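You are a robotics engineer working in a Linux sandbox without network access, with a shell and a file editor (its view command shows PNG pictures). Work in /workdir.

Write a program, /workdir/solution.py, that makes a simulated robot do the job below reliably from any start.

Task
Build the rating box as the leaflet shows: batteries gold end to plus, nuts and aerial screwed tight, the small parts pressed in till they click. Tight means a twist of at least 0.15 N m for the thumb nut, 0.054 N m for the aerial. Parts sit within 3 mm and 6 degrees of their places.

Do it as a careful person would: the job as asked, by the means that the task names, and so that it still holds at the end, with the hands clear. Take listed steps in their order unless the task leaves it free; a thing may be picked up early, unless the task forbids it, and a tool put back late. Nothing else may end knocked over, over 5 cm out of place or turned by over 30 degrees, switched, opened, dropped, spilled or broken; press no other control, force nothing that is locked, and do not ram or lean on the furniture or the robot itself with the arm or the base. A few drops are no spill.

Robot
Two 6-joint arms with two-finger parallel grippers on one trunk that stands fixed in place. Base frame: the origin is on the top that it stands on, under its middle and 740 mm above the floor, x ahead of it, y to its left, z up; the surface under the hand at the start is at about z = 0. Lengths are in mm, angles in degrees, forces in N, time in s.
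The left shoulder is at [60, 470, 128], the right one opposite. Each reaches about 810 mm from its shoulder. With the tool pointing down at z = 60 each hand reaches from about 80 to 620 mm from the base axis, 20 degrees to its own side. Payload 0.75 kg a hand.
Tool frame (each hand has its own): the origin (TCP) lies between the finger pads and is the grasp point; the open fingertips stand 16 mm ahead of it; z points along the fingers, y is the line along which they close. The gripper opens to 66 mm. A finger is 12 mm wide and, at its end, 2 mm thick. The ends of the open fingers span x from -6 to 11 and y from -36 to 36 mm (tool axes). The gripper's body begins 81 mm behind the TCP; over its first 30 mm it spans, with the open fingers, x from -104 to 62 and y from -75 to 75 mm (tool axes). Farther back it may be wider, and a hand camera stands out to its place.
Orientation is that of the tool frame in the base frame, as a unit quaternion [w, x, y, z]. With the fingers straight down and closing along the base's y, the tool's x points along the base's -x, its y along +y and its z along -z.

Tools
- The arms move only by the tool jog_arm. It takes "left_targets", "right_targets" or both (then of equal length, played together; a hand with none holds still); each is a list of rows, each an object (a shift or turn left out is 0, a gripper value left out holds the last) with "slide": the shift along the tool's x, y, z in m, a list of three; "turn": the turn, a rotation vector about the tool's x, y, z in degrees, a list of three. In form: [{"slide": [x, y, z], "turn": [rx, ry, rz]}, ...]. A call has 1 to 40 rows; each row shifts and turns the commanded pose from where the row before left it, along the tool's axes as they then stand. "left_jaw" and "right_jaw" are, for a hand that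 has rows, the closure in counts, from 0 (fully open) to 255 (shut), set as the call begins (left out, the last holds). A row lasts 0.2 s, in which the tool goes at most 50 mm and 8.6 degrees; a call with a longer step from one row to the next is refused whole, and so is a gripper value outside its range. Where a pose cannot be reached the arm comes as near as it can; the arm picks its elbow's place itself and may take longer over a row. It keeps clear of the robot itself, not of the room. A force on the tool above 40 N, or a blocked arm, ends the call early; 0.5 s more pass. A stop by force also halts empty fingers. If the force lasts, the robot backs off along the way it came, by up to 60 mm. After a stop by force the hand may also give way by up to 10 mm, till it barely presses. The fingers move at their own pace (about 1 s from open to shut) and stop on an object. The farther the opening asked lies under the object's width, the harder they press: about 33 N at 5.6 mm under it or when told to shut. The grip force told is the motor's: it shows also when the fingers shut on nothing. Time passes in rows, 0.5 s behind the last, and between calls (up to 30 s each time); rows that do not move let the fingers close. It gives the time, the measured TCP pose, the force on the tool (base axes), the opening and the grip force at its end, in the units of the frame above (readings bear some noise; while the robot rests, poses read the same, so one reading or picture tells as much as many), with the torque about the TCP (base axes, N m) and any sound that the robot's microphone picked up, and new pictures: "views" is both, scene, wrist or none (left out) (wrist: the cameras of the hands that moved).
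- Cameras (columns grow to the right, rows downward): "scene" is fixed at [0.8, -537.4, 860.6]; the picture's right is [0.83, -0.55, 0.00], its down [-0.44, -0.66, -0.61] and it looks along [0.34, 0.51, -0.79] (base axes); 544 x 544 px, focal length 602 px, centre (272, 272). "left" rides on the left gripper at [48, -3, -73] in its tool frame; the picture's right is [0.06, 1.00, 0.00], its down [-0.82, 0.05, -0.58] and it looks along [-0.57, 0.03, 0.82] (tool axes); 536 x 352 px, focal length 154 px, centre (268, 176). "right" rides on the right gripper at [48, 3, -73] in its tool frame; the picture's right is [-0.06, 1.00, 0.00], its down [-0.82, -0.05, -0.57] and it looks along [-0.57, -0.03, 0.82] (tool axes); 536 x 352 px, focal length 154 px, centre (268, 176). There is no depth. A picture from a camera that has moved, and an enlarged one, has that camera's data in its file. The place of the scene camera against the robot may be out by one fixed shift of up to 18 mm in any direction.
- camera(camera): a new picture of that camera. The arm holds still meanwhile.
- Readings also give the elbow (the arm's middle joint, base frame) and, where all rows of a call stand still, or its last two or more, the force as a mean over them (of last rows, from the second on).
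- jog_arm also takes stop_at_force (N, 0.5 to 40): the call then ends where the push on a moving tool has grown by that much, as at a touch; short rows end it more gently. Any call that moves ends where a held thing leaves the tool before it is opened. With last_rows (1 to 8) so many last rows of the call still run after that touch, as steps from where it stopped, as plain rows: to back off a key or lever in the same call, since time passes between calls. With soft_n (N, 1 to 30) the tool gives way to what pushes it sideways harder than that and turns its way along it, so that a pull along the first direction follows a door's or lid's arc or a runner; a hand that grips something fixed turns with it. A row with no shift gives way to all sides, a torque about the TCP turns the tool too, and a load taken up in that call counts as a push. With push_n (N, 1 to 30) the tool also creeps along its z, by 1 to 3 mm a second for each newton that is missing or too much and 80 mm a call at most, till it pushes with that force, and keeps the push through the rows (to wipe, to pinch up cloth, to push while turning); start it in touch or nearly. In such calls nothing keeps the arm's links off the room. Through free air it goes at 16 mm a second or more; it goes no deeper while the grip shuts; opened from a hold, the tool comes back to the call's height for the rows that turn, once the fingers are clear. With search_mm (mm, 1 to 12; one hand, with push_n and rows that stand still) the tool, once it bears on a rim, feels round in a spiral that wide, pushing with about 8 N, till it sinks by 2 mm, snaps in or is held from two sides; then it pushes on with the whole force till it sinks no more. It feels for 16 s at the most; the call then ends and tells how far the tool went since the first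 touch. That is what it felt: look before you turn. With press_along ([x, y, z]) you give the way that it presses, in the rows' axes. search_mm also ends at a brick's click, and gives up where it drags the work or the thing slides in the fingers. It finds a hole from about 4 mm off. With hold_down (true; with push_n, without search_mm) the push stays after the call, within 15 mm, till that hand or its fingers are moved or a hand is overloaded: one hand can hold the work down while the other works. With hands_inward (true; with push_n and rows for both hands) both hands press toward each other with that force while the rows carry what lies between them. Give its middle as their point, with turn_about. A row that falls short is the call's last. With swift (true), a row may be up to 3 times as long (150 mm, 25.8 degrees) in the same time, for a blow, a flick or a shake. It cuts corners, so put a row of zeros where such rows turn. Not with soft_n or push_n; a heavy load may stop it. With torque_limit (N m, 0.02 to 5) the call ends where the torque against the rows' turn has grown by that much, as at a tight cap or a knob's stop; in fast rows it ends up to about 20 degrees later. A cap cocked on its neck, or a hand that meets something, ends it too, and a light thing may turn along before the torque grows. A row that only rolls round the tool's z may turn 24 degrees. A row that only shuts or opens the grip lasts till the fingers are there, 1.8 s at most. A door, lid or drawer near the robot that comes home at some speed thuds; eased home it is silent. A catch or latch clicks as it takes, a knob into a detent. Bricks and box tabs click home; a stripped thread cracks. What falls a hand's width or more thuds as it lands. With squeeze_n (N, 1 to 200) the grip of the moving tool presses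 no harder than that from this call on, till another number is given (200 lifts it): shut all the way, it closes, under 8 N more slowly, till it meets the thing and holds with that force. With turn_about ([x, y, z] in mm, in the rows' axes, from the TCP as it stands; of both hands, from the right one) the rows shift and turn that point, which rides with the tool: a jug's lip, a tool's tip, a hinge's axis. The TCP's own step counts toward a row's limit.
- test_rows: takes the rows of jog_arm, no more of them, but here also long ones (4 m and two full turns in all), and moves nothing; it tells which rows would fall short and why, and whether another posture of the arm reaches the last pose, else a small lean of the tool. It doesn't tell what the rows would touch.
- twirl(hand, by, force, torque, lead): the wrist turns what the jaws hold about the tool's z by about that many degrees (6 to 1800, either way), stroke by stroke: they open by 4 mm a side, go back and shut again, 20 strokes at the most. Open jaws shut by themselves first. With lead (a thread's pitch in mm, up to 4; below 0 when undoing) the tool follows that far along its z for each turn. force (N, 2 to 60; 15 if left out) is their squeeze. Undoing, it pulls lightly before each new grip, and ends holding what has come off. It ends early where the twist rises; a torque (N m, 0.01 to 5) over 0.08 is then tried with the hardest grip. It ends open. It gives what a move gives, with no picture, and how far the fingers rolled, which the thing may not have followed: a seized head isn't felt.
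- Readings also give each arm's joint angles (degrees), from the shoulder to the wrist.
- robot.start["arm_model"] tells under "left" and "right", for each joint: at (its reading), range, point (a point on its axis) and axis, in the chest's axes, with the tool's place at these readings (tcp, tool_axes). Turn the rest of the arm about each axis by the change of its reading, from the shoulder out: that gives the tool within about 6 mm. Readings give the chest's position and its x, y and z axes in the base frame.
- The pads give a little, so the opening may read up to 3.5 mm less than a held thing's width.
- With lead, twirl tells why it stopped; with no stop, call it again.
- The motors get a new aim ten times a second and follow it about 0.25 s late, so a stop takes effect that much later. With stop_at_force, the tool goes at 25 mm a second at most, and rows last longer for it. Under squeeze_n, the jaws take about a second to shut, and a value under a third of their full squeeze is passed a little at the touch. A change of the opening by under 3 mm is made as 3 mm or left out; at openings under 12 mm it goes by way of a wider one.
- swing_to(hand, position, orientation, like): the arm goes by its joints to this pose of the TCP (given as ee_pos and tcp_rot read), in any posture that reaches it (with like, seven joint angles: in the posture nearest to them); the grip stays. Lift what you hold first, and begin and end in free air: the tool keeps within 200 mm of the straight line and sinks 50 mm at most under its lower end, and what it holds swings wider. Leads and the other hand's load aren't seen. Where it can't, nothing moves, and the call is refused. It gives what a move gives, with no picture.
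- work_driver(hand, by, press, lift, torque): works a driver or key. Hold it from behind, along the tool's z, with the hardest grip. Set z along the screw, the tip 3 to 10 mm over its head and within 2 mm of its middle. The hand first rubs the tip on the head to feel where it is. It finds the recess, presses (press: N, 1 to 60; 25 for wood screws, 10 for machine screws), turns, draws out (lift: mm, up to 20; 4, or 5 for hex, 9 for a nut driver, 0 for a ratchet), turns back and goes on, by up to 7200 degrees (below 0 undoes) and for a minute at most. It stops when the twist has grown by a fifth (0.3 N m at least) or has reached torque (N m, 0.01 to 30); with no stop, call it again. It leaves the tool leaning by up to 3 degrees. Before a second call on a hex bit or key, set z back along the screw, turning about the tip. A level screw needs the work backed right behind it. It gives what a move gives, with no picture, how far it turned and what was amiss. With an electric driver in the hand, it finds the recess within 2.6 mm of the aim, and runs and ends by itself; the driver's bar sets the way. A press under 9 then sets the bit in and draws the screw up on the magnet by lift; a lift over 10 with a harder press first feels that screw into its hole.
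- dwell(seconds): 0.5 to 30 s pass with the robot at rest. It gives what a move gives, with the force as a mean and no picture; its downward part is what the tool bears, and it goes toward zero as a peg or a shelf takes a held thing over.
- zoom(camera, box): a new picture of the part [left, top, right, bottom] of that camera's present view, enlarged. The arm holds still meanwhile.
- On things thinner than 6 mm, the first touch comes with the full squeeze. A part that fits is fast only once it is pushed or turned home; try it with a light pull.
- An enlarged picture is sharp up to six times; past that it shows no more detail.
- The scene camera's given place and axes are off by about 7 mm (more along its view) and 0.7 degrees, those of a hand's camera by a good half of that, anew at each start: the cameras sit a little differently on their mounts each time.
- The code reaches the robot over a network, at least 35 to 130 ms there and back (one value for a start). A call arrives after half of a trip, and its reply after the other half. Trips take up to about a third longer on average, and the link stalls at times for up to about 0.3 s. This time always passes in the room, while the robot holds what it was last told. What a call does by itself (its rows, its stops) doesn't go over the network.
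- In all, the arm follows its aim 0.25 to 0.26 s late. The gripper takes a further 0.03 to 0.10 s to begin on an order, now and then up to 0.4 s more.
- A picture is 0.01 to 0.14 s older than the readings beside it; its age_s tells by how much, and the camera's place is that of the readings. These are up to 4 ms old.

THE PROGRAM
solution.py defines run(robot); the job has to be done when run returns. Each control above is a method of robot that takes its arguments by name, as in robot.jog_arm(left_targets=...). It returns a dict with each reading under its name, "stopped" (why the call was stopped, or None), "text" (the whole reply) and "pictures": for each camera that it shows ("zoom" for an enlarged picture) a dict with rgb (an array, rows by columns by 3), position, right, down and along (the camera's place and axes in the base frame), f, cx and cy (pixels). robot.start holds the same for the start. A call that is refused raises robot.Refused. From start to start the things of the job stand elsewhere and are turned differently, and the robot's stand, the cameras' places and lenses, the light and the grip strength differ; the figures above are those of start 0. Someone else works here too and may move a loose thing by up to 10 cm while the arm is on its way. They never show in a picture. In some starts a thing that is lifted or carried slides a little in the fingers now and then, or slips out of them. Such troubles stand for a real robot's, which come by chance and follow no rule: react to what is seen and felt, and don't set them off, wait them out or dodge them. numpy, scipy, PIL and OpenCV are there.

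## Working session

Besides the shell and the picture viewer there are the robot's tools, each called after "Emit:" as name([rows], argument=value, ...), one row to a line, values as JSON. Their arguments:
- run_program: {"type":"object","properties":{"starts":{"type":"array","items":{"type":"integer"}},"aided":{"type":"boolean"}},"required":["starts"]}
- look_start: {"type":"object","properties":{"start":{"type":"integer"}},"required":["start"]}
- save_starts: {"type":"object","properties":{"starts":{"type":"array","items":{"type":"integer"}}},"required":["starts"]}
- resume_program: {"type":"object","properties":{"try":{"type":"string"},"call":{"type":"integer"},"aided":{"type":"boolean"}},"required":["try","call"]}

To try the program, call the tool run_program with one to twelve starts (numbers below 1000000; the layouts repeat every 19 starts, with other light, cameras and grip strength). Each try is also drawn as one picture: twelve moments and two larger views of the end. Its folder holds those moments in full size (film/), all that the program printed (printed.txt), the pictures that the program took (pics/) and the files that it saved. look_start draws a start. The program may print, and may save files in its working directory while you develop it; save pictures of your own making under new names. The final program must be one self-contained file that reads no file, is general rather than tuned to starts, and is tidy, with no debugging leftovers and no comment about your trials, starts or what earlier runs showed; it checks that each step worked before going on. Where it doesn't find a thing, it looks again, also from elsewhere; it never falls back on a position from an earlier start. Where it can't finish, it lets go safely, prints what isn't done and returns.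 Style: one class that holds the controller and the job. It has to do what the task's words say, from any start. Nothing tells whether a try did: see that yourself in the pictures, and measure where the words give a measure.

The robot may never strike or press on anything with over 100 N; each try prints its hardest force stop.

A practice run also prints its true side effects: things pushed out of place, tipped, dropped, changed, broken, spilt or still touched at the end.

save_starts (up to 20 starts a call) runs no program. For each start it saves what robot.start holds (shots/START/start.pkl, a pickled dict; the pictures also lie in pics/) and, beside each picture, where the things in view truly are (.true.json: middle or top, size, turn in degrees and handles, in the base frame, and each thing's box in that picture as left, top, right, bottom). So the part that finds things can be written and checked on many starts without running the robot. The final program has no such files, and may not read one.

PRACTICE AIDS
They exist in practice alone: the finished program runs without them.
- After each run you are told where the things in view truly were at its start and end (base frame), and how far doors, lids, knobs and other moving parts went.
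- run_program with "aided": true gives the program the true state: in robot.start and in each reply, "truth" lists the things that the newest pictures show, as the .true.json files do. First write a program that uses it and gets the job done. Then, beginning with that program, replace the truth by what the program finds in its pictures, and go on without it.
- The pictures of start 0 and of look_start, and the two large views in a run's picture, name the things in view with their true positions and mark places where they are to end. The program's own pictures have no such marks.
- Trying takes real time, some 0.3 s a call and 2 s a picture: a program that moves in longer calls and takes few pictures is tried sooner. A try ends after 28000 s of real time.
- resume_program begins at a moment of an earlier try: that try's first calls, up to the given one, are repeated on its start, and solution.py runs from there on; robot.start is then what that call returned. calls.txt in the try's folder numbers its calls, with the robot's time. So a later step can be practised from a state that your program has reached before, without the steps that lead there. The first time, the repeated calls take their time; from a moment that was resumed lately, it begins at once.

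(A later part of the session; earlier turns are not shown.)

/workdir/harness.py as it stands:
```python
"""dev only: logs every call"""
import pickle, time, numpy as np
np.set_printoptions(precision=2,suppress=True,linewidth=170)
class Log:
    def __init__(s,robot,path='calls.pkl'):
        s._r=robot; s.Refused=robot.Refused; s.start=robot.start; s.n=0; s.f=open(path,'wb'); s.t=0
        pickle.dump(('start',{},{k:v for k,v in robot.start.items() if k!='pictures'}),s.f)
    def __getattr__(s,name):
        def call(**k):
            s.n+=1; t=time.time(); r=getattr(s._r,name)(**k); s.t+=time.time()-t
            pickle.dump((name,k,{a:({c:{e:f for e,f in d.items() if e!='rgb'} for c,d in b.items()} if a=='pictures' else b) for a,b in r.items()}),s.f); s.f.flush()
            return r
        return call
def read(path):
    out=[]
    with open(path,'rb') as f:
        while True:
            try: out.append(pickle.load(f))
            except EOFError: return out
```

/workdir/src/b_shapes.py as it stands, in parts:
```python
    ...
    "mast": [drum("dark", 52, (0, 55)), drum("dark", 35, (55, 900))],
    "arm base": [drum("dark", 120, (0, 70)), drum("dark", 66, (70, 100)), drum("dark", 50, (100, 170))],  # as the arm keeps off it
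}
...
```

```bash
cd /workdir && cat src/h_handle.py
```

```text
    # ------------------------------------------------------------ taking and putting down

    def box_of(self, thing):
        return carry(self.where(thing), corners(*bounds(thing.shape)))

    def close_look(self, hand, thing, margin):
        """Measures a thing on the table from near by, unless other things hide it from there."""
        before = self.snapshot()
        for shift, turn in ((2.5, 2), (10, 10)):
            self.loosen(thing, on_table(thing.kind, shift, turn) * np.array([1, 1, 0, 0, 0, 1]))
            picture = self.look_at(hand, self.box_of(thing), margin + shift)
            if self.track(picture, thing, 0.2):
                return
        self.restore(before)
        if self.track(picture, thing, 0.2 if thing.kind in LARGE else 0.6) == 0:
            self.lose(thing)
            raise RuntimeError(f"the {thing.kind} is not where it was")

    def sink_to(self, hand, tool):
        """Goes down to a pose's height, making up for what friction holds back."""
        self.send(hand, self.aims_along(hand, self.line_to(hand, tool)), pace=6)
        for _ in range(3):
            short = (self.where(hand) - tool)[2, 3]
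            if short < 0.8 or self.arms[hand].force[2] > 5:
                break
            aim = shifted(tool_at(hand, self.arms[hand].aim), z=-short)
            self.send(hand, [joints_at(hand, aim, self.arms[hand].aim)], pace=3)

    def clasp(self, hand, thing, within=3.0):
        """Shuts the fingers on a thing that lies between them. Gives whether they met it at its width."""
        arm, held = self.arms[hand], inverse(self.where(hand)) @ self.where(thing)
        span = span_of(thing.kind, inverse(held))
        self.set_jaws(hand, 0, rest=3)
        if arm.opening < 3 or abs(arm.opening - np.ptp(span) + 1.4) > within:
            self.set_jaws(hand, max(np.ptp(span), arm.opening) + JAW_SLACK, rest=2)
            return False
        self.put(thing, hand, shifted(held, y=-span.mean()), (1.2, 0.3, 1.0, 1, 1, 1.5))
        arm.load = thing
        return True

    def pick(self, thing, move):
        """Takes a thing from the table."""
        hand = move.hand
        if thing.parent is not None:
            self.put(thing, None, move.start, (1, 1, 1, 2, 2, 2))
        thing.pose = thing.lay = move.start
        thing.attempts.append((hand, (move.start @ move.grip)[:3, :3]))
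        self.park(OTHER[hand])
        self.travel(hand, shifted(move.start @ move.grip, z=STANDOFF), opening=FULL_OPENING)
        self.close_look(hand, thing, 22)
        tip = carry(self.where(thing) @ move.grip, (0, 0, FINGERTIP))[2]
        above = min(self.box_of(thing)[:, 2].max() - tip + 6, 28)
        self.settle(hand, shifted(self.where(thing) @ move.grip, z=above), 2.0)
        self.close_look(hand, thing, 8)
        tool = self.where(thing) @ move.grip
        self.settle(hand, shifted(tool, z=above), 0.6, opening=width_of(thing.kind, move.grip) + JAW_SLACK)
        self.sink_to(hand, tool)
        if not self.clasp(hand, thing):
            thing.decoys.append(middle_of(thing.shape, thing.pose))
            self.lose(thing)
            raise RuntimeError(f"the fingers missed the {thing.kind}")
        self.rise(hand, STANDOFF, pace=15)

    def tool_for(self, thing, goal):
        """The tool's pose that brings the held thing to a goal."""
        return goal @ inverse(thing.pose)

    def check_grip(self, picture, thing):
        """Measures how a thing sits in the fingers: much as before, unless it fits far better as having turned or slid."""
        before = self.snapshot()
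        options = [(0.0, before)]
        for handicap, deviations in ((0.0, (0.7, 0.1, 0.7, 0.3, 0.7, 0.3)), (0.15, (0.7, 0.1, 0.7, 0.5, 12, 0.5)), (0.4, (4, 0.3, 4, 1, 8, 1))):
            if cheapest(options)[0] < 2 * handicap - 1.1:
                break
            self.loosen(thing, deviations, (0, 0, HOLDS[thing.kind][0]))
            if thing.kind == "lens" and thing.pose[2, 2] < 0:  # the outline of its dome does not tell how it leans
                self.pin(slice(thing.slot.start + 3, thing.slot.stop))
            options.append((handicap - (self.track(picture, thing, 0.1) or 0), self.snapshot()))
            self.restore(before)
        self.restore(cheapest(options)[1])

    def let_go(self, hand, thing, parent, placed, deviations):
        """Opens the fingers and comes to rest above the thing."""
        above = shifted(self.where(hand), z=30)
        self.relax(hand, 5 * (parent is not None and thing.kind in CLICKING))  # a light pull would undo the click
        self.arms[hand].load = None
        self.put(thing, parent, placed, deviations)
        self.set_jaws(hand, self.arms[hand].opening + JAW_SLACK / 2 + 3, rest=2)
        self.anchor(hand)
        self.rise(hand, 30, pace=10)
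        if norm((self.where(hand) - above)[:2, 3]) > 6:
            self.settle(hand, above, 3)

    def set_down(self, hand, thing, goal):
        """Puts the held thing on the table."""
        self.travel(hand, shifted(self.tool_for(thing, goal), z=STANDOFF))
        self.check_grip(self.look_at(hand, self.box_of(thing)), thing)
        self.settle(hand, shifted(self.tool_for(thing, goal), z=10), 2)
        self.press(hand, 4, 10)
        self.let_go(hand, thing, None, shifted(goal, *(self.where(thing) - goal)[:2, 3]), on_table(thing.kind, 3, 3))
        self.rise(hand, bounds(thing.shape)[1][2])

    def receive(self, taker, thing, grip):
        """Closes in on a thing that the other hand holds out. Pictures tell where it is sideways, and a touch how far off."""
        def close_in(back, doubt):
            self.loosen(thing, (doubt, doubt, 0, 0, 0, 0))
            if not self.track(self.look_at(taker, self.box_of(thing), 4 + 3 * doubt, 5), thing, 0.2):
                raise RuntimeError(f"the {taker} camera does not show the {thing.kind}")
            self.settle(taker, self.where(thing) @ grip @ pose(z=-back), 0.8 + back / 20)

        close_in(35, 10)
        close_in(20, 2)
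        self.set_jaws(taker, 0, rest=3)
        self.send(taker, [], rest=14, push_n=4)
        tip = carry(inverse(self.where(thing)) @ self.where(taker), (3, 0, FINGERTIP))
        thing.pose = thing.pose @ pose(z=tip[2] - bounds(thing.shape)[1][2])
        self.arms[taker].lead = np.zeros(6)
        self.anchor(taker)
        self.glide(taker, self.line_to(taker, self.where(taker) @ pose(z=-15)), pace=8)
        self.set_jaws(taker, FULL_OPENING, rest=3)
        close_in(4, 2)
        close_in(0, 1)
        if not self.clasp(taker, thing, 1.5):
            raise RuntimeError(f"the {taker} hand missed the {thing.kind}")

    def hand_over(self, giver, thing):
        """Passes a thing that is held by its foot to the other hand, which takes it by its head."""
        taker = OTHER[giver]
        grips = [pose(rz=heading(inverse(thing.pose)) + turn) @ upright_grip(thing.kind) for turn in (90, -90)]
        placed, grip = self.meeting(giver, inverse(thing.pose), grips)
        for hand, tool in ((giver, self.tool_for(thing, placed)), (taker, placed @ grip @ pose(z=-70))):
            self.travel(hand, pointing_down(270, SIDE[hand] * 200, 260))
            self.travel(hand, tool, opening=FULL_OPENING if hand == taker else None)
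        self.check_grip(self.look_at(giver, self.box_of(thing)), thing)
        before = self.snapshot()
        thing.cover = finger_blocks(self.arms[giver].opening, thing.pose)
        try:
            overlap = max(block.high[2] for block in thing.cover) - carry(grip, (0, 0, FINGERTIP))[2]
            if overlap > 9 + 1.2 * (width_of(thing.kind, grip) - 16):
                raise RuntimeError(f"the {thing.kind} sits too deep in the fingers")
            self.receive(taker, thing, shifted(grip, z=np.clip(overlap - 4, 0, 2.5)))
        except RuntimeError:
            thing.cover = []
            self.restore(before)
            self.set_jaws(taker, FULL_OPENING, rest=3)
            self.back_away(taker)
            if self.holder(thing):
                self.put_aside(thing)
            raise
        thing.cover, held = [], thing.pose
        self.restore(before)
        self.put(thing, taker, held, (1.5, 0.3, 2.5, 0, 0, 0))
        self.arms[giver].load = None
        self.set_jaws(giver, FULL_OPENING, rest=3)
        self.back_away(giver)
        self.travel(taker, pointing_down(240, SIDE[taker] * 300, 260))
        self.check_grip(self.look_at(taker, self.box_of(thing), zoom=4), thing)

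    def put_aside(self, thing):
        """Puts a held thing on free table."""
        hand, room = self.holder(thing), self.room()
        best = cheapest(self.placing(thing, hand, inverse(thing.pose), stop, room) for stop in self.stopovers(thing, self.where(thing), room))
        if math.isinf(best[0]):
            raise RuntimeError(f"there is no room to put the {thing.kind} down")
        self.set_down(hand, thing, best[1])

    def back_away(self, hand):
        self.glide(hand, self.line_to(hand, self.where(hand) @ pose(z=-60)), pace=15)
        self.park(hand)

    # ------------------------------------------------------------ fitting

    def offset(self, thing, base, seat):
        """How far a thing is from its seat, along the base axes, and how far it leans."""
        placed, goal = self.where(thing), self.where(base) @ seat
        axis = 2 if thing.kind in ROUND else slice(3)
        return (placed - goal)[:3, 3], math.degrees(np.abs(placed - goal)[:3, axis].max())

    def measure_base(self, picture, base):
        """Measures the box, which may have shifted on the table."""
        root = self.root(base)
        for shift, turn in ((0.4, 0.1), (8, 3)):
            self.loosen(root, (shift, shift, 0, 0, 0, turn))
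            if self.track(picture, base, 0.05) != 0:
                return
        root.last_place, self.box_adrift = self.where(root)[:3, 3], True
        raise RuntimeError(f"the {base.kind} is not where it was")

    def rehearse(self, thing, move):
        """Measures the chassis from the pose in which the hand will hide it with this thing."""
        hand, chassis = move.hand, self.chassis
        tool = shifted(move.goal @ move.grip, z=ENTRIES[thing.kind][0] + 3.5)
        on_chassis = inverse(self.where(chassis)) @ tool
        self.park(OTHER[hand])
        self.travel(hand, shifted(tool, z=STANDOFF), opening=FULL_OPENING)
        for within in (None, 3, 2):
            if within:
                self.settle(hand, self.where(chassis) @ on_chassis, within)
            self.measure_base(self.look_at(hand, carry(self.where(hand), [(60, 0, 50), (-150, 0, 50)]), 36, 2), chassis)
        self.rehearsal = hand, self.arms[hand].q, inverse(self.where(hand)) @ self.where(chassis)
        self.rise(hand, STANDOFF)

    def recall(self):
        """Puts the estimate of the chassis where the rehearsal saw it."""
        (hand, q, seen), self.rehearsal = self.rehearsal, None
        arm = self.arms[hand]
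        now, arm.q = arm.q, q
        self.chassis.pose = self.where(hand) @ seen
        arm.q = now

    def sight(self, hand, thing, base, seat):
        """Measures the held thing, and what it goes onto, in one picture."""
        around = carry(self.where(base) @ seat, corners((-20, -20, 0), (20, 20, 0)))
        ahead = carry(self.where(hand), [(70, 0, 40), (3, 0, 12), (-20, 0, 16)])
        picture = self.look_at(hand, np.vstack([ahead, around]), 3, 2.0)
        self.check_grip(picture, thing)
        if thing is not self.hood:
            self.measure_base(picture, base)

    def hover(self, hand, thing, base, seat, within, aside=(0, 0)):
        """Brings the held thing to just above its seat."""
        tool = shifted(self.tool_for(thing, self.where(base) @ seat), *aside, ENTRIES[thing.kind][0] + 3.5)
        self.settle(hand, tool, within, bounds(thing.shape)[1][0])

    def gauge(self, hand, thing, base, seat):
        """Sees the offset and lean of a thing while it is pressed and the arm flexes; the estimate stays as it is."""
        before = self.snapshot()
        self.loosen(self.root(base), (1, 1, 3, 0.3, 0.3, 0.2))
        self.sight(hand, thing, base, seat)
        miss, lean = self.offset(thing, base, seat)
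        self.restore(before)
        return miss, lean

    def push_in(self, hand, thing, base, seat, search):
        """Sets the held thing down on its place and pushes it in. Gives whether it is in, and how far off it first touched."""
        rim, rest = ENTRIES[thing.kind]

        def measure():
            miss, lean = (np.zeros(3), 0) if self.clicked else self.gauge(hand, thing, base, seat)
            return miss, -3 < miss[2] < min((rim + rest) / 2, rim - 2.5) and norm(miss[:2]) < 4 and lean < 9

        self.press(hand, 5, 11)
        first, entered = measure()
        caught = entered
        if not entered and norm(first[:2]) < search + 1:
            caught = "it sank" in (self.press(hand, 8, rows=2, search_mm=search)["stopped"] or "")
            miss, entered = measure()
            caught |= thing.kind in ROUND and norm(miss[:2]) < 2
        if thing.kind in CLICKING and (entered or caught):
            for force in (10, 15, 20):
                if not self.clicked:
                    self.press(hand, force)
            entered = measure()[1]
        return entered, first

    def insert(self, hand, thing, base, seat):
        """Sets the held thing into its place, with a new look and aim after each miss. Gives whether it went in."""
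        self.travel(hand, shifted(self.tool_for(thing, self.where(base) @ seat), z=STANDOFF))
        self.sight(hand, thing, base, seat)
        self.hover(hand, thing, base, seat, 2.5)
        if self.rehearsal:
            self.recall()
        aside, self.clicked = np.zeros(2), False
        for search in (5, 6, 8) if thing is self.hood else (2.5, 2.5, 3, 3, 4):
            self.sight(hand, thing, base, seat)
            self.hover(hand, thing, base, seat, 0.6, aside)
            before = self.offset(thing, base, seat)[0]
            entered, miss = self.push_in(hand, thing, base, seat, search)
            if entered:
                return True
            aside = 0.7 * np.clip(before - miss, -1.5, 1.5)[:2]
            self.relax(hand)
            self.rise(hand, max(ENTRIES[thing.kind][0] + 6 - self.offset(thing, base, seat)[0][2], 6), pace=6)
        self.rise(hand, STANDOFF)
        return False

    def inspect(self, hand, thing, base, seat):
        """Measures a thing that was let go in its place, if need be from farther off. Gives its offset and lean."""
        for last in (False, False, True):
            if last:
                self.rise(hand, 15 + bounds(thing.shape)[1][2] / 2)
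                self.glide(hand, self.line_to(hand, self.where(hand) @ pose(x=15)), pace=10)
            picture = self.look_at(hand, self.box_of(thing), 25, 2.5)
            if thing is self.hood:
                self.loosen(self.chassis, (3, 3, 0, 0, 0, 0.5))
            else:
                self.measure_base(picture, base)
            if self.track(picture, thing, 0.1):
                return self.offset(thing, base, seat)
            self.loosen(thing, (2.5, 2.5, 2.5, 7, 7, 3))
        self.lose(thing)
        raise RuntimeError(f"the {thing.kind} did not stay in its place")

    def thumb(self, hand, thing, force):
        """Presses on the highest part of a thing with the shut fingertips."""
        placed = self.where(thing)
        ends = [(0, 0, -14), (0, 0, 14)] if thing.kind == "battery" else [(0, 0, bounds(thing.shape)[1][2])]
        point = max(carry(placed, ends), key=lambda each: each[2]) + (0, 0, 7 * (thing.kind == "battery"))
        tool = self.where(hand)
        tool = shifted(tool, *point - carry(tool, (3.5, 0, FINGERTIP)))
        self.set_jaws(hand, 0, rest=2)
        self.settle(hand, shifted(tool, z=6), 1.0)
        for each in (8, force):
            self.press(hand, each)
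        self.relax(hand)
        self.rise(hand, 20, pace=10)
        self.set_jaws(hand, 3 * JAW_SLACK, rest=2)

    def secure(self, hand, thing, base, seat):
        """Sees to it that a thing which was let go in its place sits right."""
        for force in (20, 30, None):
            miss, lean = self.inspect(hand, thing, base, seat)
            sits = norm(miss[:2]) < 2.5 and miss[2] < 3 and lean < (8 if self.clicked else 4.5)
            if sits and (self.clicked or thing.kind not in CLICKING or not force):
                self.put(thing, base, seat, (0.2, 0.2, 0.2, 0.1, 0.1, 0.05))
                thing.fitted = True
                if thing is self.hood:
                    thing.shape = SHAPES["closed box"]
                return
            if norm(miss[:2]) > 4 or thing.kind not in CLICKING or not force:
                break
            self.thumb(hand, thing, force)
            self.put(thing, base, seat, JUST_SET)
        self.put(thing, None, self.where(thing), (1, 1, 1, 2, 2, 2))
        raise RuntimeError(f"the {thing.kind} does not sit right")

    def roll_range(self, hand):
        """How far the wrist can roll back and forth from where it is, with the hand clear of everything."""
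        tool, room, points = self.where(hand), self.room(), gripper_points(30)
        ends = []
        for turns in np.outer((-1, 1), np.arange(20, 111, 10)):
            clouds = np.array([carry(tool @ pose(rz=turn), points[points[:, 2] < -60]) for turn in turns])
            free = (clearance(room, clouds, 10) >= 8) & (np.abs(self.arms[hand].q[5] - SIDE[hand] * turns) < 155)
            ends.append(turns[max(np.append(free, False).argmin() - 1, 0)])
        return ends

    def run_down(self, hand, thing, opening, by):
        """Turns a thing on its thread, stroke by stroke, till it resists. Gives how far it was turned."""
        arm, (twist, pitch, step) = self.arms[hand], THREADS[thing.kind]
        start, end = self.roll_range(hand)[::int(np.sign(by))]
        middle, turned, at = arm.q[5], 0, 0
        while abs(turned) < abs(by):
            stopped = self.roll(hand, end - at, step, 0, torque_limit=0.05 + twist / 3 if by > 0 else 1.0)
            stroke = SIDE[hand] * (middle - arm.q[5]) - at
            turned, at = turned + stroke, at + stroke
            if stopped or arm.opening < opening - 14:
                break
            self.send(hand, [joints_at(hand, tool_at(hand, arm.aim) @ pose(z=pitch * stroke / 360), arm.aim)], opening=opening)
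            self.roll(hand, start - at, 22, opening)
            at = start
        self.set_jaws(hand, opening, rest=3)
        self.roll(hand, -at, 22, opening)
        return turned

    def tighten(self, hand, thing, opening):
        """Turns a thing on in small steps while the wrist feels the twist. Gives the highest twist that it held."""
        def felt_after_step(jaws):
            self.roll(hand, 2.5, 2.5, jaws)
            return self.arms[hand].torque[2]

        self.roll(hand, -20, 22, opening)
        friction = np.mean([felt_after_step(opening) for _ in range(4)])
        felt, twist = [felt_after_step(0), felt_after_step(0)], 0
        while len(felt) < 10 and twist < THREADS[thing.kind][0] + 0.06:
            felt.append(felt_after_step(0))
            twist = max(twist, np.mean(felt[-3:]) - friction)
        self.set_jaws(hand, opening, rest=3)
        return twist

    def screw(self, hand, thing, base, seat, height):
        """Turns a thing that stands on its thread till it is down and tight, centring the fingers anew for each bout."""
        enough, pitch, _ = THREADS[thing.kind]
        grip = pose(rz=heading(inverse(self.where(base) @ seat) @ self.where(hand)) + 180) @ upright_grip(thing.kind)
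        opening = width_of(thing.kind, grip) + 8
        resisted, stuck = False, 0
        self.arms[hand].load = None
        self.put(thing, base, shifted(seat, z=height), (0.3, 0.3, 1, 0.5, 0.5, 0))
        for bout in range(12):
            twist, turned, before = 0, 0, height
            self.relax(hand)
            if resisted and height < 2:
                twist, resisted = self.tighten(hand, thing, opening), False
            else:
                by = -500 if stuck == 2 else 1300
                turned = self.run_down(hand, thing, opening, by)
                resisted = 0 <= turned < by
            self.put(thing, base, shifted(seat, z=max(height - pitch * turned / 360, 0)), (0.3, 0.3, 1, 0.5, 0.5, 0))
            self.loosen(self.root(base), (1.5, 1.5, 0, 0, 0, 0.5))
            self.anchor(hand)
            self.glide(hand, self.line_to(hand, shifted(self.where(thing) @ grip, z=16)), pace=6)
            height = max(self.inspect(hand, thing, base, seat)[0][2], 0)
            if twist > enough + (0.045 if bout < 5 else 0.025) and height < 2:
                thing.fitted = True
                self.rise(hand, bounds(thing.shape)[1][2], pace=10)
                return
            stuck = (stuck + 1) % 3 if height > max(before - 0.7, 2) else 0
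            self.settle(hand, self.where(thing) @ grip, 0.6)
        raise RuntimeError(f"the {thing.kind} does not get tight")

    def come_back(self, hand, thing, base, seat, grip):
        """Returns to a thing that was left in its place before it was made fast, and finishes with it."""
        self.put(thing, base, shifted(seat, z=2), (0.4, 0.4, 3, 0.5, 0.5, 0.1))
        self.park(OTHER[hand])
        self.travel(hand, shifted(self.where(thing) @ grip, z=70), opening=width_of(thing.kind, grip) + 9)
        for above in (50, 25):
            self.settle(hand, shifted(self.where(thing) @ grip, z=above), 1.5)
            height = max(self.inspect(hand, thing, base, seat)[0][2], 0)
        if thing.kind in THREADS:
            self.settle(hand, self.where(thing) @ grip, 0.6)
            self.screw(hand, thing, base, seat, height)
        else:
            self.secure(hand, thing, base, seat)
```

```bash
cd /workdir && sed -i 's/drum("dark", 66, (70, 100))/drum("dark", 92, (70, 100))/' src/b_shapes.py && grep -n "ENTRIES\b" -A6 src/b_shapes.py | head -30; cat src/e_motion.py src/i_job.py
```

```text
236:ENTRIES = {"battery": (10.5, 5.5), "board": (6, 0), "radio": (6, 3.5), "buzzer": (5.5, 1), "hood": (15, 0), "nut": (11.2, 7),
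237-           "knob": (11.5, 1), "lens": (5.2, 1), "aerial": (9.3, 3), **{colour: (11, 2) for colour in BUTTON_COLOURS}}
238-CLICKING = ("battery", "radio", "buzzer", "knob", "lens") + BUTTON_COLOURS
239-PASSABLE = ("radio", "buzzer", "nut", "knob", "lens") + BUTTON_COLOURS  # from hand to hand
240-# For each screwed part: the twist that counts as tight (N m), the thread's pitch, and the degrees a row at which it is run down.
241-THREADS = {"nut": (0.15, 1.25, 22.0), "aerial": (0.054, 1.0, 6.0)}
242-PITCHES = (0, -10, 10, -15, 15, -20, 20, -26, -32, 35, -44, -55)

    # ------------------------------------------------------------ moving

    def take_in(self, reply):
        """Keeps a reply's readings and what was heard, and notices when a held thing is gone."""
        for hand, arm in self.arms.items():
            arm.q, arm.opening = read_joints(hand, reply), reply[hand + "_opening"]
            arm.force, arm.torque = np.array(reply[hand + "_wrist_force"]), np.array(reply[hand + "_wrist_torque"])
        heard = str(reply.get("heard"))
        self.clicked = (self.clicked or "snap" in heard) and "pop" not in heard
        for hand, arm in self.arms.items():
            thing = arm.load
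            if thing is not None and (arm.opening < 3 or f"({hand} hand): the held thing left" in str(reply["stopped"])):
                self.lose(thing)
                raise RuntimeError(f"the {thing.kind} slipped out of the fingers")
        return reply

    def joints_for(self, hand, tool, near=None):
        """The readings at which the tool truly has this pose."""
        q = joints_at(hand, shifted(tool, *-self.arms[hand].errors[18:]), near)
        if q is None:
            raise RuntimeError("a pose is out of reach")
        return q - self.bend(hand, q)

    def anchor(self, hand, trust=1.0):
        """Reckons from the readings what the arm is being told, when it touches nothing."""
        self.arms[hand].aim = self.arms[hand].aim + trust * (self.bearing(hand) - self.arms[hand].aim)

    def aims_along(self, hand, path):
        """What to tell the joints so that, despite weight and friction, they pass these readings."""
        arm = self.arms[hand]
        aims = []
        for before, q in zip([arm.q] + path, path):
            arm.lead = np.clip(arm.lead + (q - before) / 0.25, -1, 1)
            aims.append(q - SAG * weight_torques(hand, q) + FRICTION * arm.lead)
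        return aims

    def send(self, hand, aims, pace=45.0, rest=1, opening=None, **options):
        """Commands an arm through these aims, at so many mm a row."""
        arm = self.arms[hand]
        rows = []
        for aim in aims:
            rows += rows_between(hand, arm.aim, aim, pace)
            arm.aim = aim
        rows += [{}] * rest
        if opening is not None:
            options[hand + "_jaw"] = jaw_counts(opening)
        for first in range(0, len(rows), 40):
            reply = self.take_in(self.robot.jog_arm(**{hand + "_targets": rows[first:first + 40]}, **options))
            if reply["stopped"]:
                break
        return reply

    def drift(self, hand, aims, trust=1.0, **options):
        """Commands an arm through these aims in free air."""
        reply = self.send(hand, aims, **options)
        self.anchor(hand, trust)
        if reply["stopped"]:
            raise RuntimeError(f"the {hand} arm was stopped: {reply['stopped']}")

    def glide(self, hand, path, **options):
        """Moves through free air along these readings."""
        self.drift(hand, self.aims_along(hand, path), **options)

    def line_to(self, hand, tool):
        """Readings along a straight way to a pose."""
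        start = self.where(hand)
        change = np.concatenate([tool[:3, 3] - start[:3, 3], turn_of(tool[:3, :3] @ start[:3, :3].T)])
        count = 1 + int(norm(change[:3]) / 25 + norm(change[3:]) / 8)
        return [self.joints_for(hand, displaced(start, change * (step + 1) / count), self.arms[hand].q) for step in range(count)]

    def rise(self, hand, by, **options):
        goal = shifted(self.where(hand), z=by)
        for _ in range(3):
            self.glide(hand, self.line_to(hand, goal), **options)
            if (goal - self.where(hand))[2, 3] < 4 + by / 8:
                return

    def set_jaws(self, hand, opening, **options):
        return self.send(hand, [], opening=opening, **options)

    def settle(self, hand, tool, within=0.9, reach=10.0, **options):
        """Comes down onto a pose from above, again and again till it is there. A turn counts as it does at this reach."""
        arm = self.arms[hand]
        for attempt in range(14):
            goal, above = (self.joints_for(hand, shifted(tool, z=lift), arm.q) for lift in (0, 10))
            arm.lead = np.clip((goal - above) / 0.25, -1, 1)
            top, end = (q - SAG * weight_torques(hand, q) for q in (above, goal))
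            shake = [top - FRICTION * (arm.lead - swing * (1 - np.abs(arm.lead))) for swing in (2.2, 2.2, -1.6, -1.6, 1.05, 1.05)]
            self.drift(hand, shake + [end + FRICTION * arm.lead], trust=0.7 if attempt else 1.0, pace=8, **options)
            now = self.where(hand)
            miss = np.append((now - tool)[:3, 3] * (1, 1, 0.3), math.radians(turn_of(now @ inverse(tool))[2]) * reach)
            if norm(miss) < within * (1 + attempt / 12):
                return

    def bearing(self, hand, force=(0, 0, 0), torque=(0, 0, 0)):
        """What the joints have to be told for the tool to bear this load where it stands."""
        arm = self.arms[hand]
        effects = joint_effects(hand, arm.q)
        loads = np.degrees(effects[:3]).T @ force / 1000 + effects[3:].T @ torque
        return arm.q - SAG * weight_torques(hand, arm.q) + FRICTION * arm.lead - GIVE * loads

    def press(self, hand, force, rows=8, **options):
        """Pushes down with this force. Before a firm push the joints are told how far they will give, so that it bears straight."""
        arm = self.arms[hand]
        aims = [self.bearing(hand, (0, 0, force))] if force >= 10 else []
        down = -tool_at(hand, (aims + [arm.aim])[0])[2, :3]
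        reply = self.send(hand, aims, pace=3, rest=rows, push_n=force, press_along=down.tolist(), **options)
        if reply["stopped"] or "search_mm" in options:
            arm.aim = self.bearing(hand, arm.force, arm.torque)
        else:
            told, felt = (tool_at(hand, q) for q in (arm.aim, self.bearing(hand, (0, 0, max(arm.force[2], 0)))))
            arm.aim = joints_at(hand, shifted(told, z=(felt - told)[2, 3]), arm.aim)
        return reply

    def relax(self, hand, keep=0.0):
        """Aims the arm at where it stands, so that it presses down with only this force and stays there when friction stops holding it."""
        arm = self.arms[hand]
        arm.lead = np.zeros(6)
        for _ in range(3):
            self.send(hand, [self.bearing(hand, (0, 0, keep))], pace=10, rest=2)
            if norm(arm.force - (0, 0, keep)) < 4 + keep / 2:
                return
            arm.aim = self.bearing(hand, arm.force, arm.torque)

    def roll(self, hand, by, step, opening, **options):
        """Sets the fingers, and then rolls the wrist by so many degrees a row. Gives whether it was stopped."""
        arm = self.arms[hand]
        count = math.ceil(abs(by) / step)
        rows = [{}] * 2 + [{"turn": [0, 0, by / count]} for _ in range(count)]
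        reply = self.take_in(self.robot.jog_arm(**{hand + "_targets": rows, hand + "_jaw": jaw_counts(opening)}, **options))
        arm.aim = arm.q if reply["stopped"] else arm.aim - (0, 0, 0, 0, 0, SIDE[hand] * by)
        return bool(reply["stopped"])

    def room(self, but=()):
        """Height maps of all that stands on the table, widened by each of GAPS."""
        standing = [thing for thing in self.known() if not self.holder(thing) and all(thing is not each for each in but)]
        heights = height_map(self.fixtures + [(thing.shape, self.where(thing)) for thing in standing])
        return [widened(heights, gap) for gap in GAPS]

    def body(self, opening, load=None, grip=None):
        """Points on a hand and what it holds, in the tool's frame, and the headroom that each needs."""
        points = gripper_points(opening)
        margins = 0.1 * (FINGERTIP - points[:, 2])
        if load is not None:
            low, high = bounds(load.shape)
            held = np.mgrid[tuple(slice(one, two, (2 + int((two - one) / 12)) * 1j) for one, two in zip(low, high))]
            points = np.vstack([points, carry(grip, held.reshape(3, -1).T)])
        return points, np.concatenate([margins, np.zeros(len(points) - len(margins))])

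    def travel(self, hand, tool, **options):
        """Goes to a pose in free air, over whatever stands in between."""
        arm = self.arms[hand]
        goal = self.joints_for(hand, tool)
        room = self.room()
        points, margins = self.body(arm.opening, arm.load, arm.load and arm.load.pose)

        def gap(one, two, headroom):
            steps = np.linspace(one, two, 3 + int(np.abs(two - one).max() / 1.5))
            clouds = np.array([carry(shifted(tool_at(hand, q + self.bend(hand, q)), *arm.errors[18:]), points) for q in steps])
            return clearance(room, clouds, margins + headroom).min()

        ways = []
        for back, fold in ((0, 0), (4, 0), (8, 0), (14, 3), (20, 8), (28, 20), (36, 36)):
            ends = [np.clip(q + (0, -back, fold, 0, back - fold, 0), JOINT_LOW, JOINT_HIGH) for q in (arm.q, goal)]
            merit = min(gap(*ends, 22), 14 + 5 * min(gap(arm.q, ends[0], 0), gap(ends[1], goal, 0), 2))
            ways.append((merit - 0.05 * back, ends + [goal] if back else [goal]))
            if merit == GAPS[-1]:
                break
        self.glide(hand, max(ways, key=lambda way: way[0])[1], **options)

    def park(self, hand):
        side = SIDE[hand]
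        goal = pointing_down(230, side * 430, 250)
        if norm((self.where(hand) - goal)[:3, 3]) > 40:
            self.travel(hand, goal)

    # ------------------------------------------------------------ the job

    def advance(self, thing, base, seat):
        """Makes the next move that brings a thing nearer to its seat."""
        if self.box_adrift:
            self.find(self.chassis)
        if thing.pose is None:
            self.find(thing)
        move = self.plan(thing, self.where(base) @ seat)
        hand = move.hand
        target = inverse(self.where(base)) @ move.goal if move.final else None
        if not self.holder(thing):
            miss, lean = self.offset(thing, base, seat)
            if move.final and (thing.parent is base or (thing.kind in THREADS and norm(miss[:2]) < 7 and lean < 10)):
                self.come_back(hand, thing, base, target, move.grip)
                return
            self.rehearsal = None
            if move.final and thing.kind in ("board", "hood"):
                self.rehearse(thing, move)
            self.pick(thing, move)
        if move.goal is None:
            self.hand_over(hand, thing)
        elif not move.final:
            self.set_down(hand, thing, move.goal)
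            del thing.attempts[-1:]
        elif not self.insert(hand, thing, base, target):
            self.put_aside(thing)
            self.lose(thing)
            raise RuntimeError(f"the {thing.kind} would not go in")
        elif thing.kind in THREADS:
            self.screw(hand, thing, base, target, ENTRIES[thing.kind][1])
        else:
            self.let_go(hand, thing, base, target, (0.4, 0.4, 1, 0.3, 0.3, 0.1) if thing is self.hood else JUST_SET)
            self.secure(hand, thing, base, target)

    def back_off(self, hand):
        """Lifts a hand clear of whatever it may be touching."""
        self.anchor(hand)
        if self.where(hand)[2, 3] < 130:
            self.send(hand, self.aims_along(hand, self.line_to(hand, shifted(self.where(hand), z=40))), pace=15)
            self.anchor(hand)

    def install(self, kind, base, seat):
        """Does one step of the leaflet, starting over from the present state after each setback."""
        spare = [thing for thing in self.things if thing.kind == kind and not thing.fitted]
        goal = (self.where(base) @ seat)[:3, 3]
        thing = min(spare, key=lambda each: math.inf if each.pose is None else norm(self.where(each)[:3, 3] - goal))
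        troubled = []
        for _ in range(14):
            try:
                while troubled:
                    self.back_off(troubled.pop())
                self.advance(thing, base, seat)
            except (RuntimeError, self.robot.Refused) as setback:
                print(f"{kind}: {setback}")
                troubled = list(SIDE)
            if thing.fitted:
                return
        raise RuntimeError(f"the {kind} could not be fitted")

    def leave(self, hand):
        """Puts down what the hand holds, on free table or else right below it, and takes the hand out of the way."""
        thing = self.arms[hand].load
        try:
            self.back_off(hand)
            if thing is not None:
                self.put_aside(thing)
        except (RuntimeError, self.robot.Refused):
            if self.arms[hand].load is not None:
                self.anchor(hand)
                for _ in range(4):
                    self.press(hand, 4, 25)
                self.let_go(hand, thing, None, self.where(thing), (3, 3, 3, 5, 5, 5))
        self.park(hand)

    def run(self):
        try:
            for hand in SIDE:
                self.calibrate(hand)
            self.survey()
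            for kind, base, seat in STEPS:
                self.install(kind, getattr(self, base), seat)
        except (RuntimeError, self.robot.Refused) as failure:
            print(f"Giving up: {failure}")
        for hand in SIDE:
            try:
                self.leave(hand)
            except (RuntimeError, self.robot.Refused) as failure:
                print(f"The {hand} hand is not parked: {failure}")
        missing = [thing.kind for thing in self.things[1:] if not thing.fitted]
        print(f"Not fitted: {', '.join(missing)}." if missing else "The rating box is built.")


def run(robot):
    RatingBox(robot).run()
```

```bash
cd /workdir && ls runs | tail -20; cat lg.sh; cat dev/calls.py; grep -h -o "it sank[^\"]\{0,120\}\|held from[^\"]\{0,100\}" -r runs/05[0-2]*/log.txt | sed 's/[0-9.]\+/N/g' | sort | uniq -c | sort -rn | head -20
```

```text
051_start17
051_start18
051_start19
051_start2
051_start3
052_start20
052_start21
052_start22
052_start25
052_start31
052_start32
052_start33
052_start34
052_start35
052_start36
052_start37
052_start38
053_start33
054_start33
055_start33
#!/bin/bash
# usage: lg.sh RUN [from-step] [to-step] [-a]
f=/workdir/runs/$1/log.txt
awk -v a=${2:-0} -v b=${3:-99} -v all=$4 '$2=="STEP"{s=$3; on=1} (on||a==0)&&s>=a&&s<=b&&(all!=""||($0!~/ pic[0-9]+ .*True| settle |SAVED|REPLY None snap/)){print}' $f | sed 's/  */ /g; s/\[ /[/g; s/ \]/]/g' | cut -c1-190
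"""python dev/calls.py RUN from to [-t]"""
import sys,glob; sys.path[:0]=['/workdir']
from harness import *
C=read('/workdir/runs/'+sys.argv[1]+'/calls.pkl')
import re
off=0
try:
    off=int(open('/workdir/runs/'+sys.argv[1]+'/offset').read())
except Exception: pass
for i in range(int(sys.argv[2]),int(sys.argv[3])+1):
    n,k,r=C[i-off]
    h='left' if 'left_targets' in k or k.get('camera')=='left' or k.get('hand')=='left' else 'right'
    rows=k.get(h+'_targets',[]); sl=np.sum([x.get('slide',[0,0,0]) for x in rows],0)*1000 if rows else ''
    print(i,n,h[0],len(rows),np.round(sl,1) if len(rows) else '',{a:(np.round(b,2).tolist() if not isinstance(b,str) else b) for a,b in k.items() if 'targets' not in a and a not in('box','camera','hand','press_along')},r.get('time_s'),r.get(h+'_ee_pos'),r.get(h+'_wrist_force'),r.get(h+'_opening'),r.get('heard') or '',r['stopped'] or '')
    if '-t' in sys.argv: print('   ',r['text'][:900])
     36 it sank and bears again, or is held from two sides; the commanded pose is now the measured one snap 
     19 it sank and bears again, or is held from two sides; the commanded pose is now the measured one None 
```

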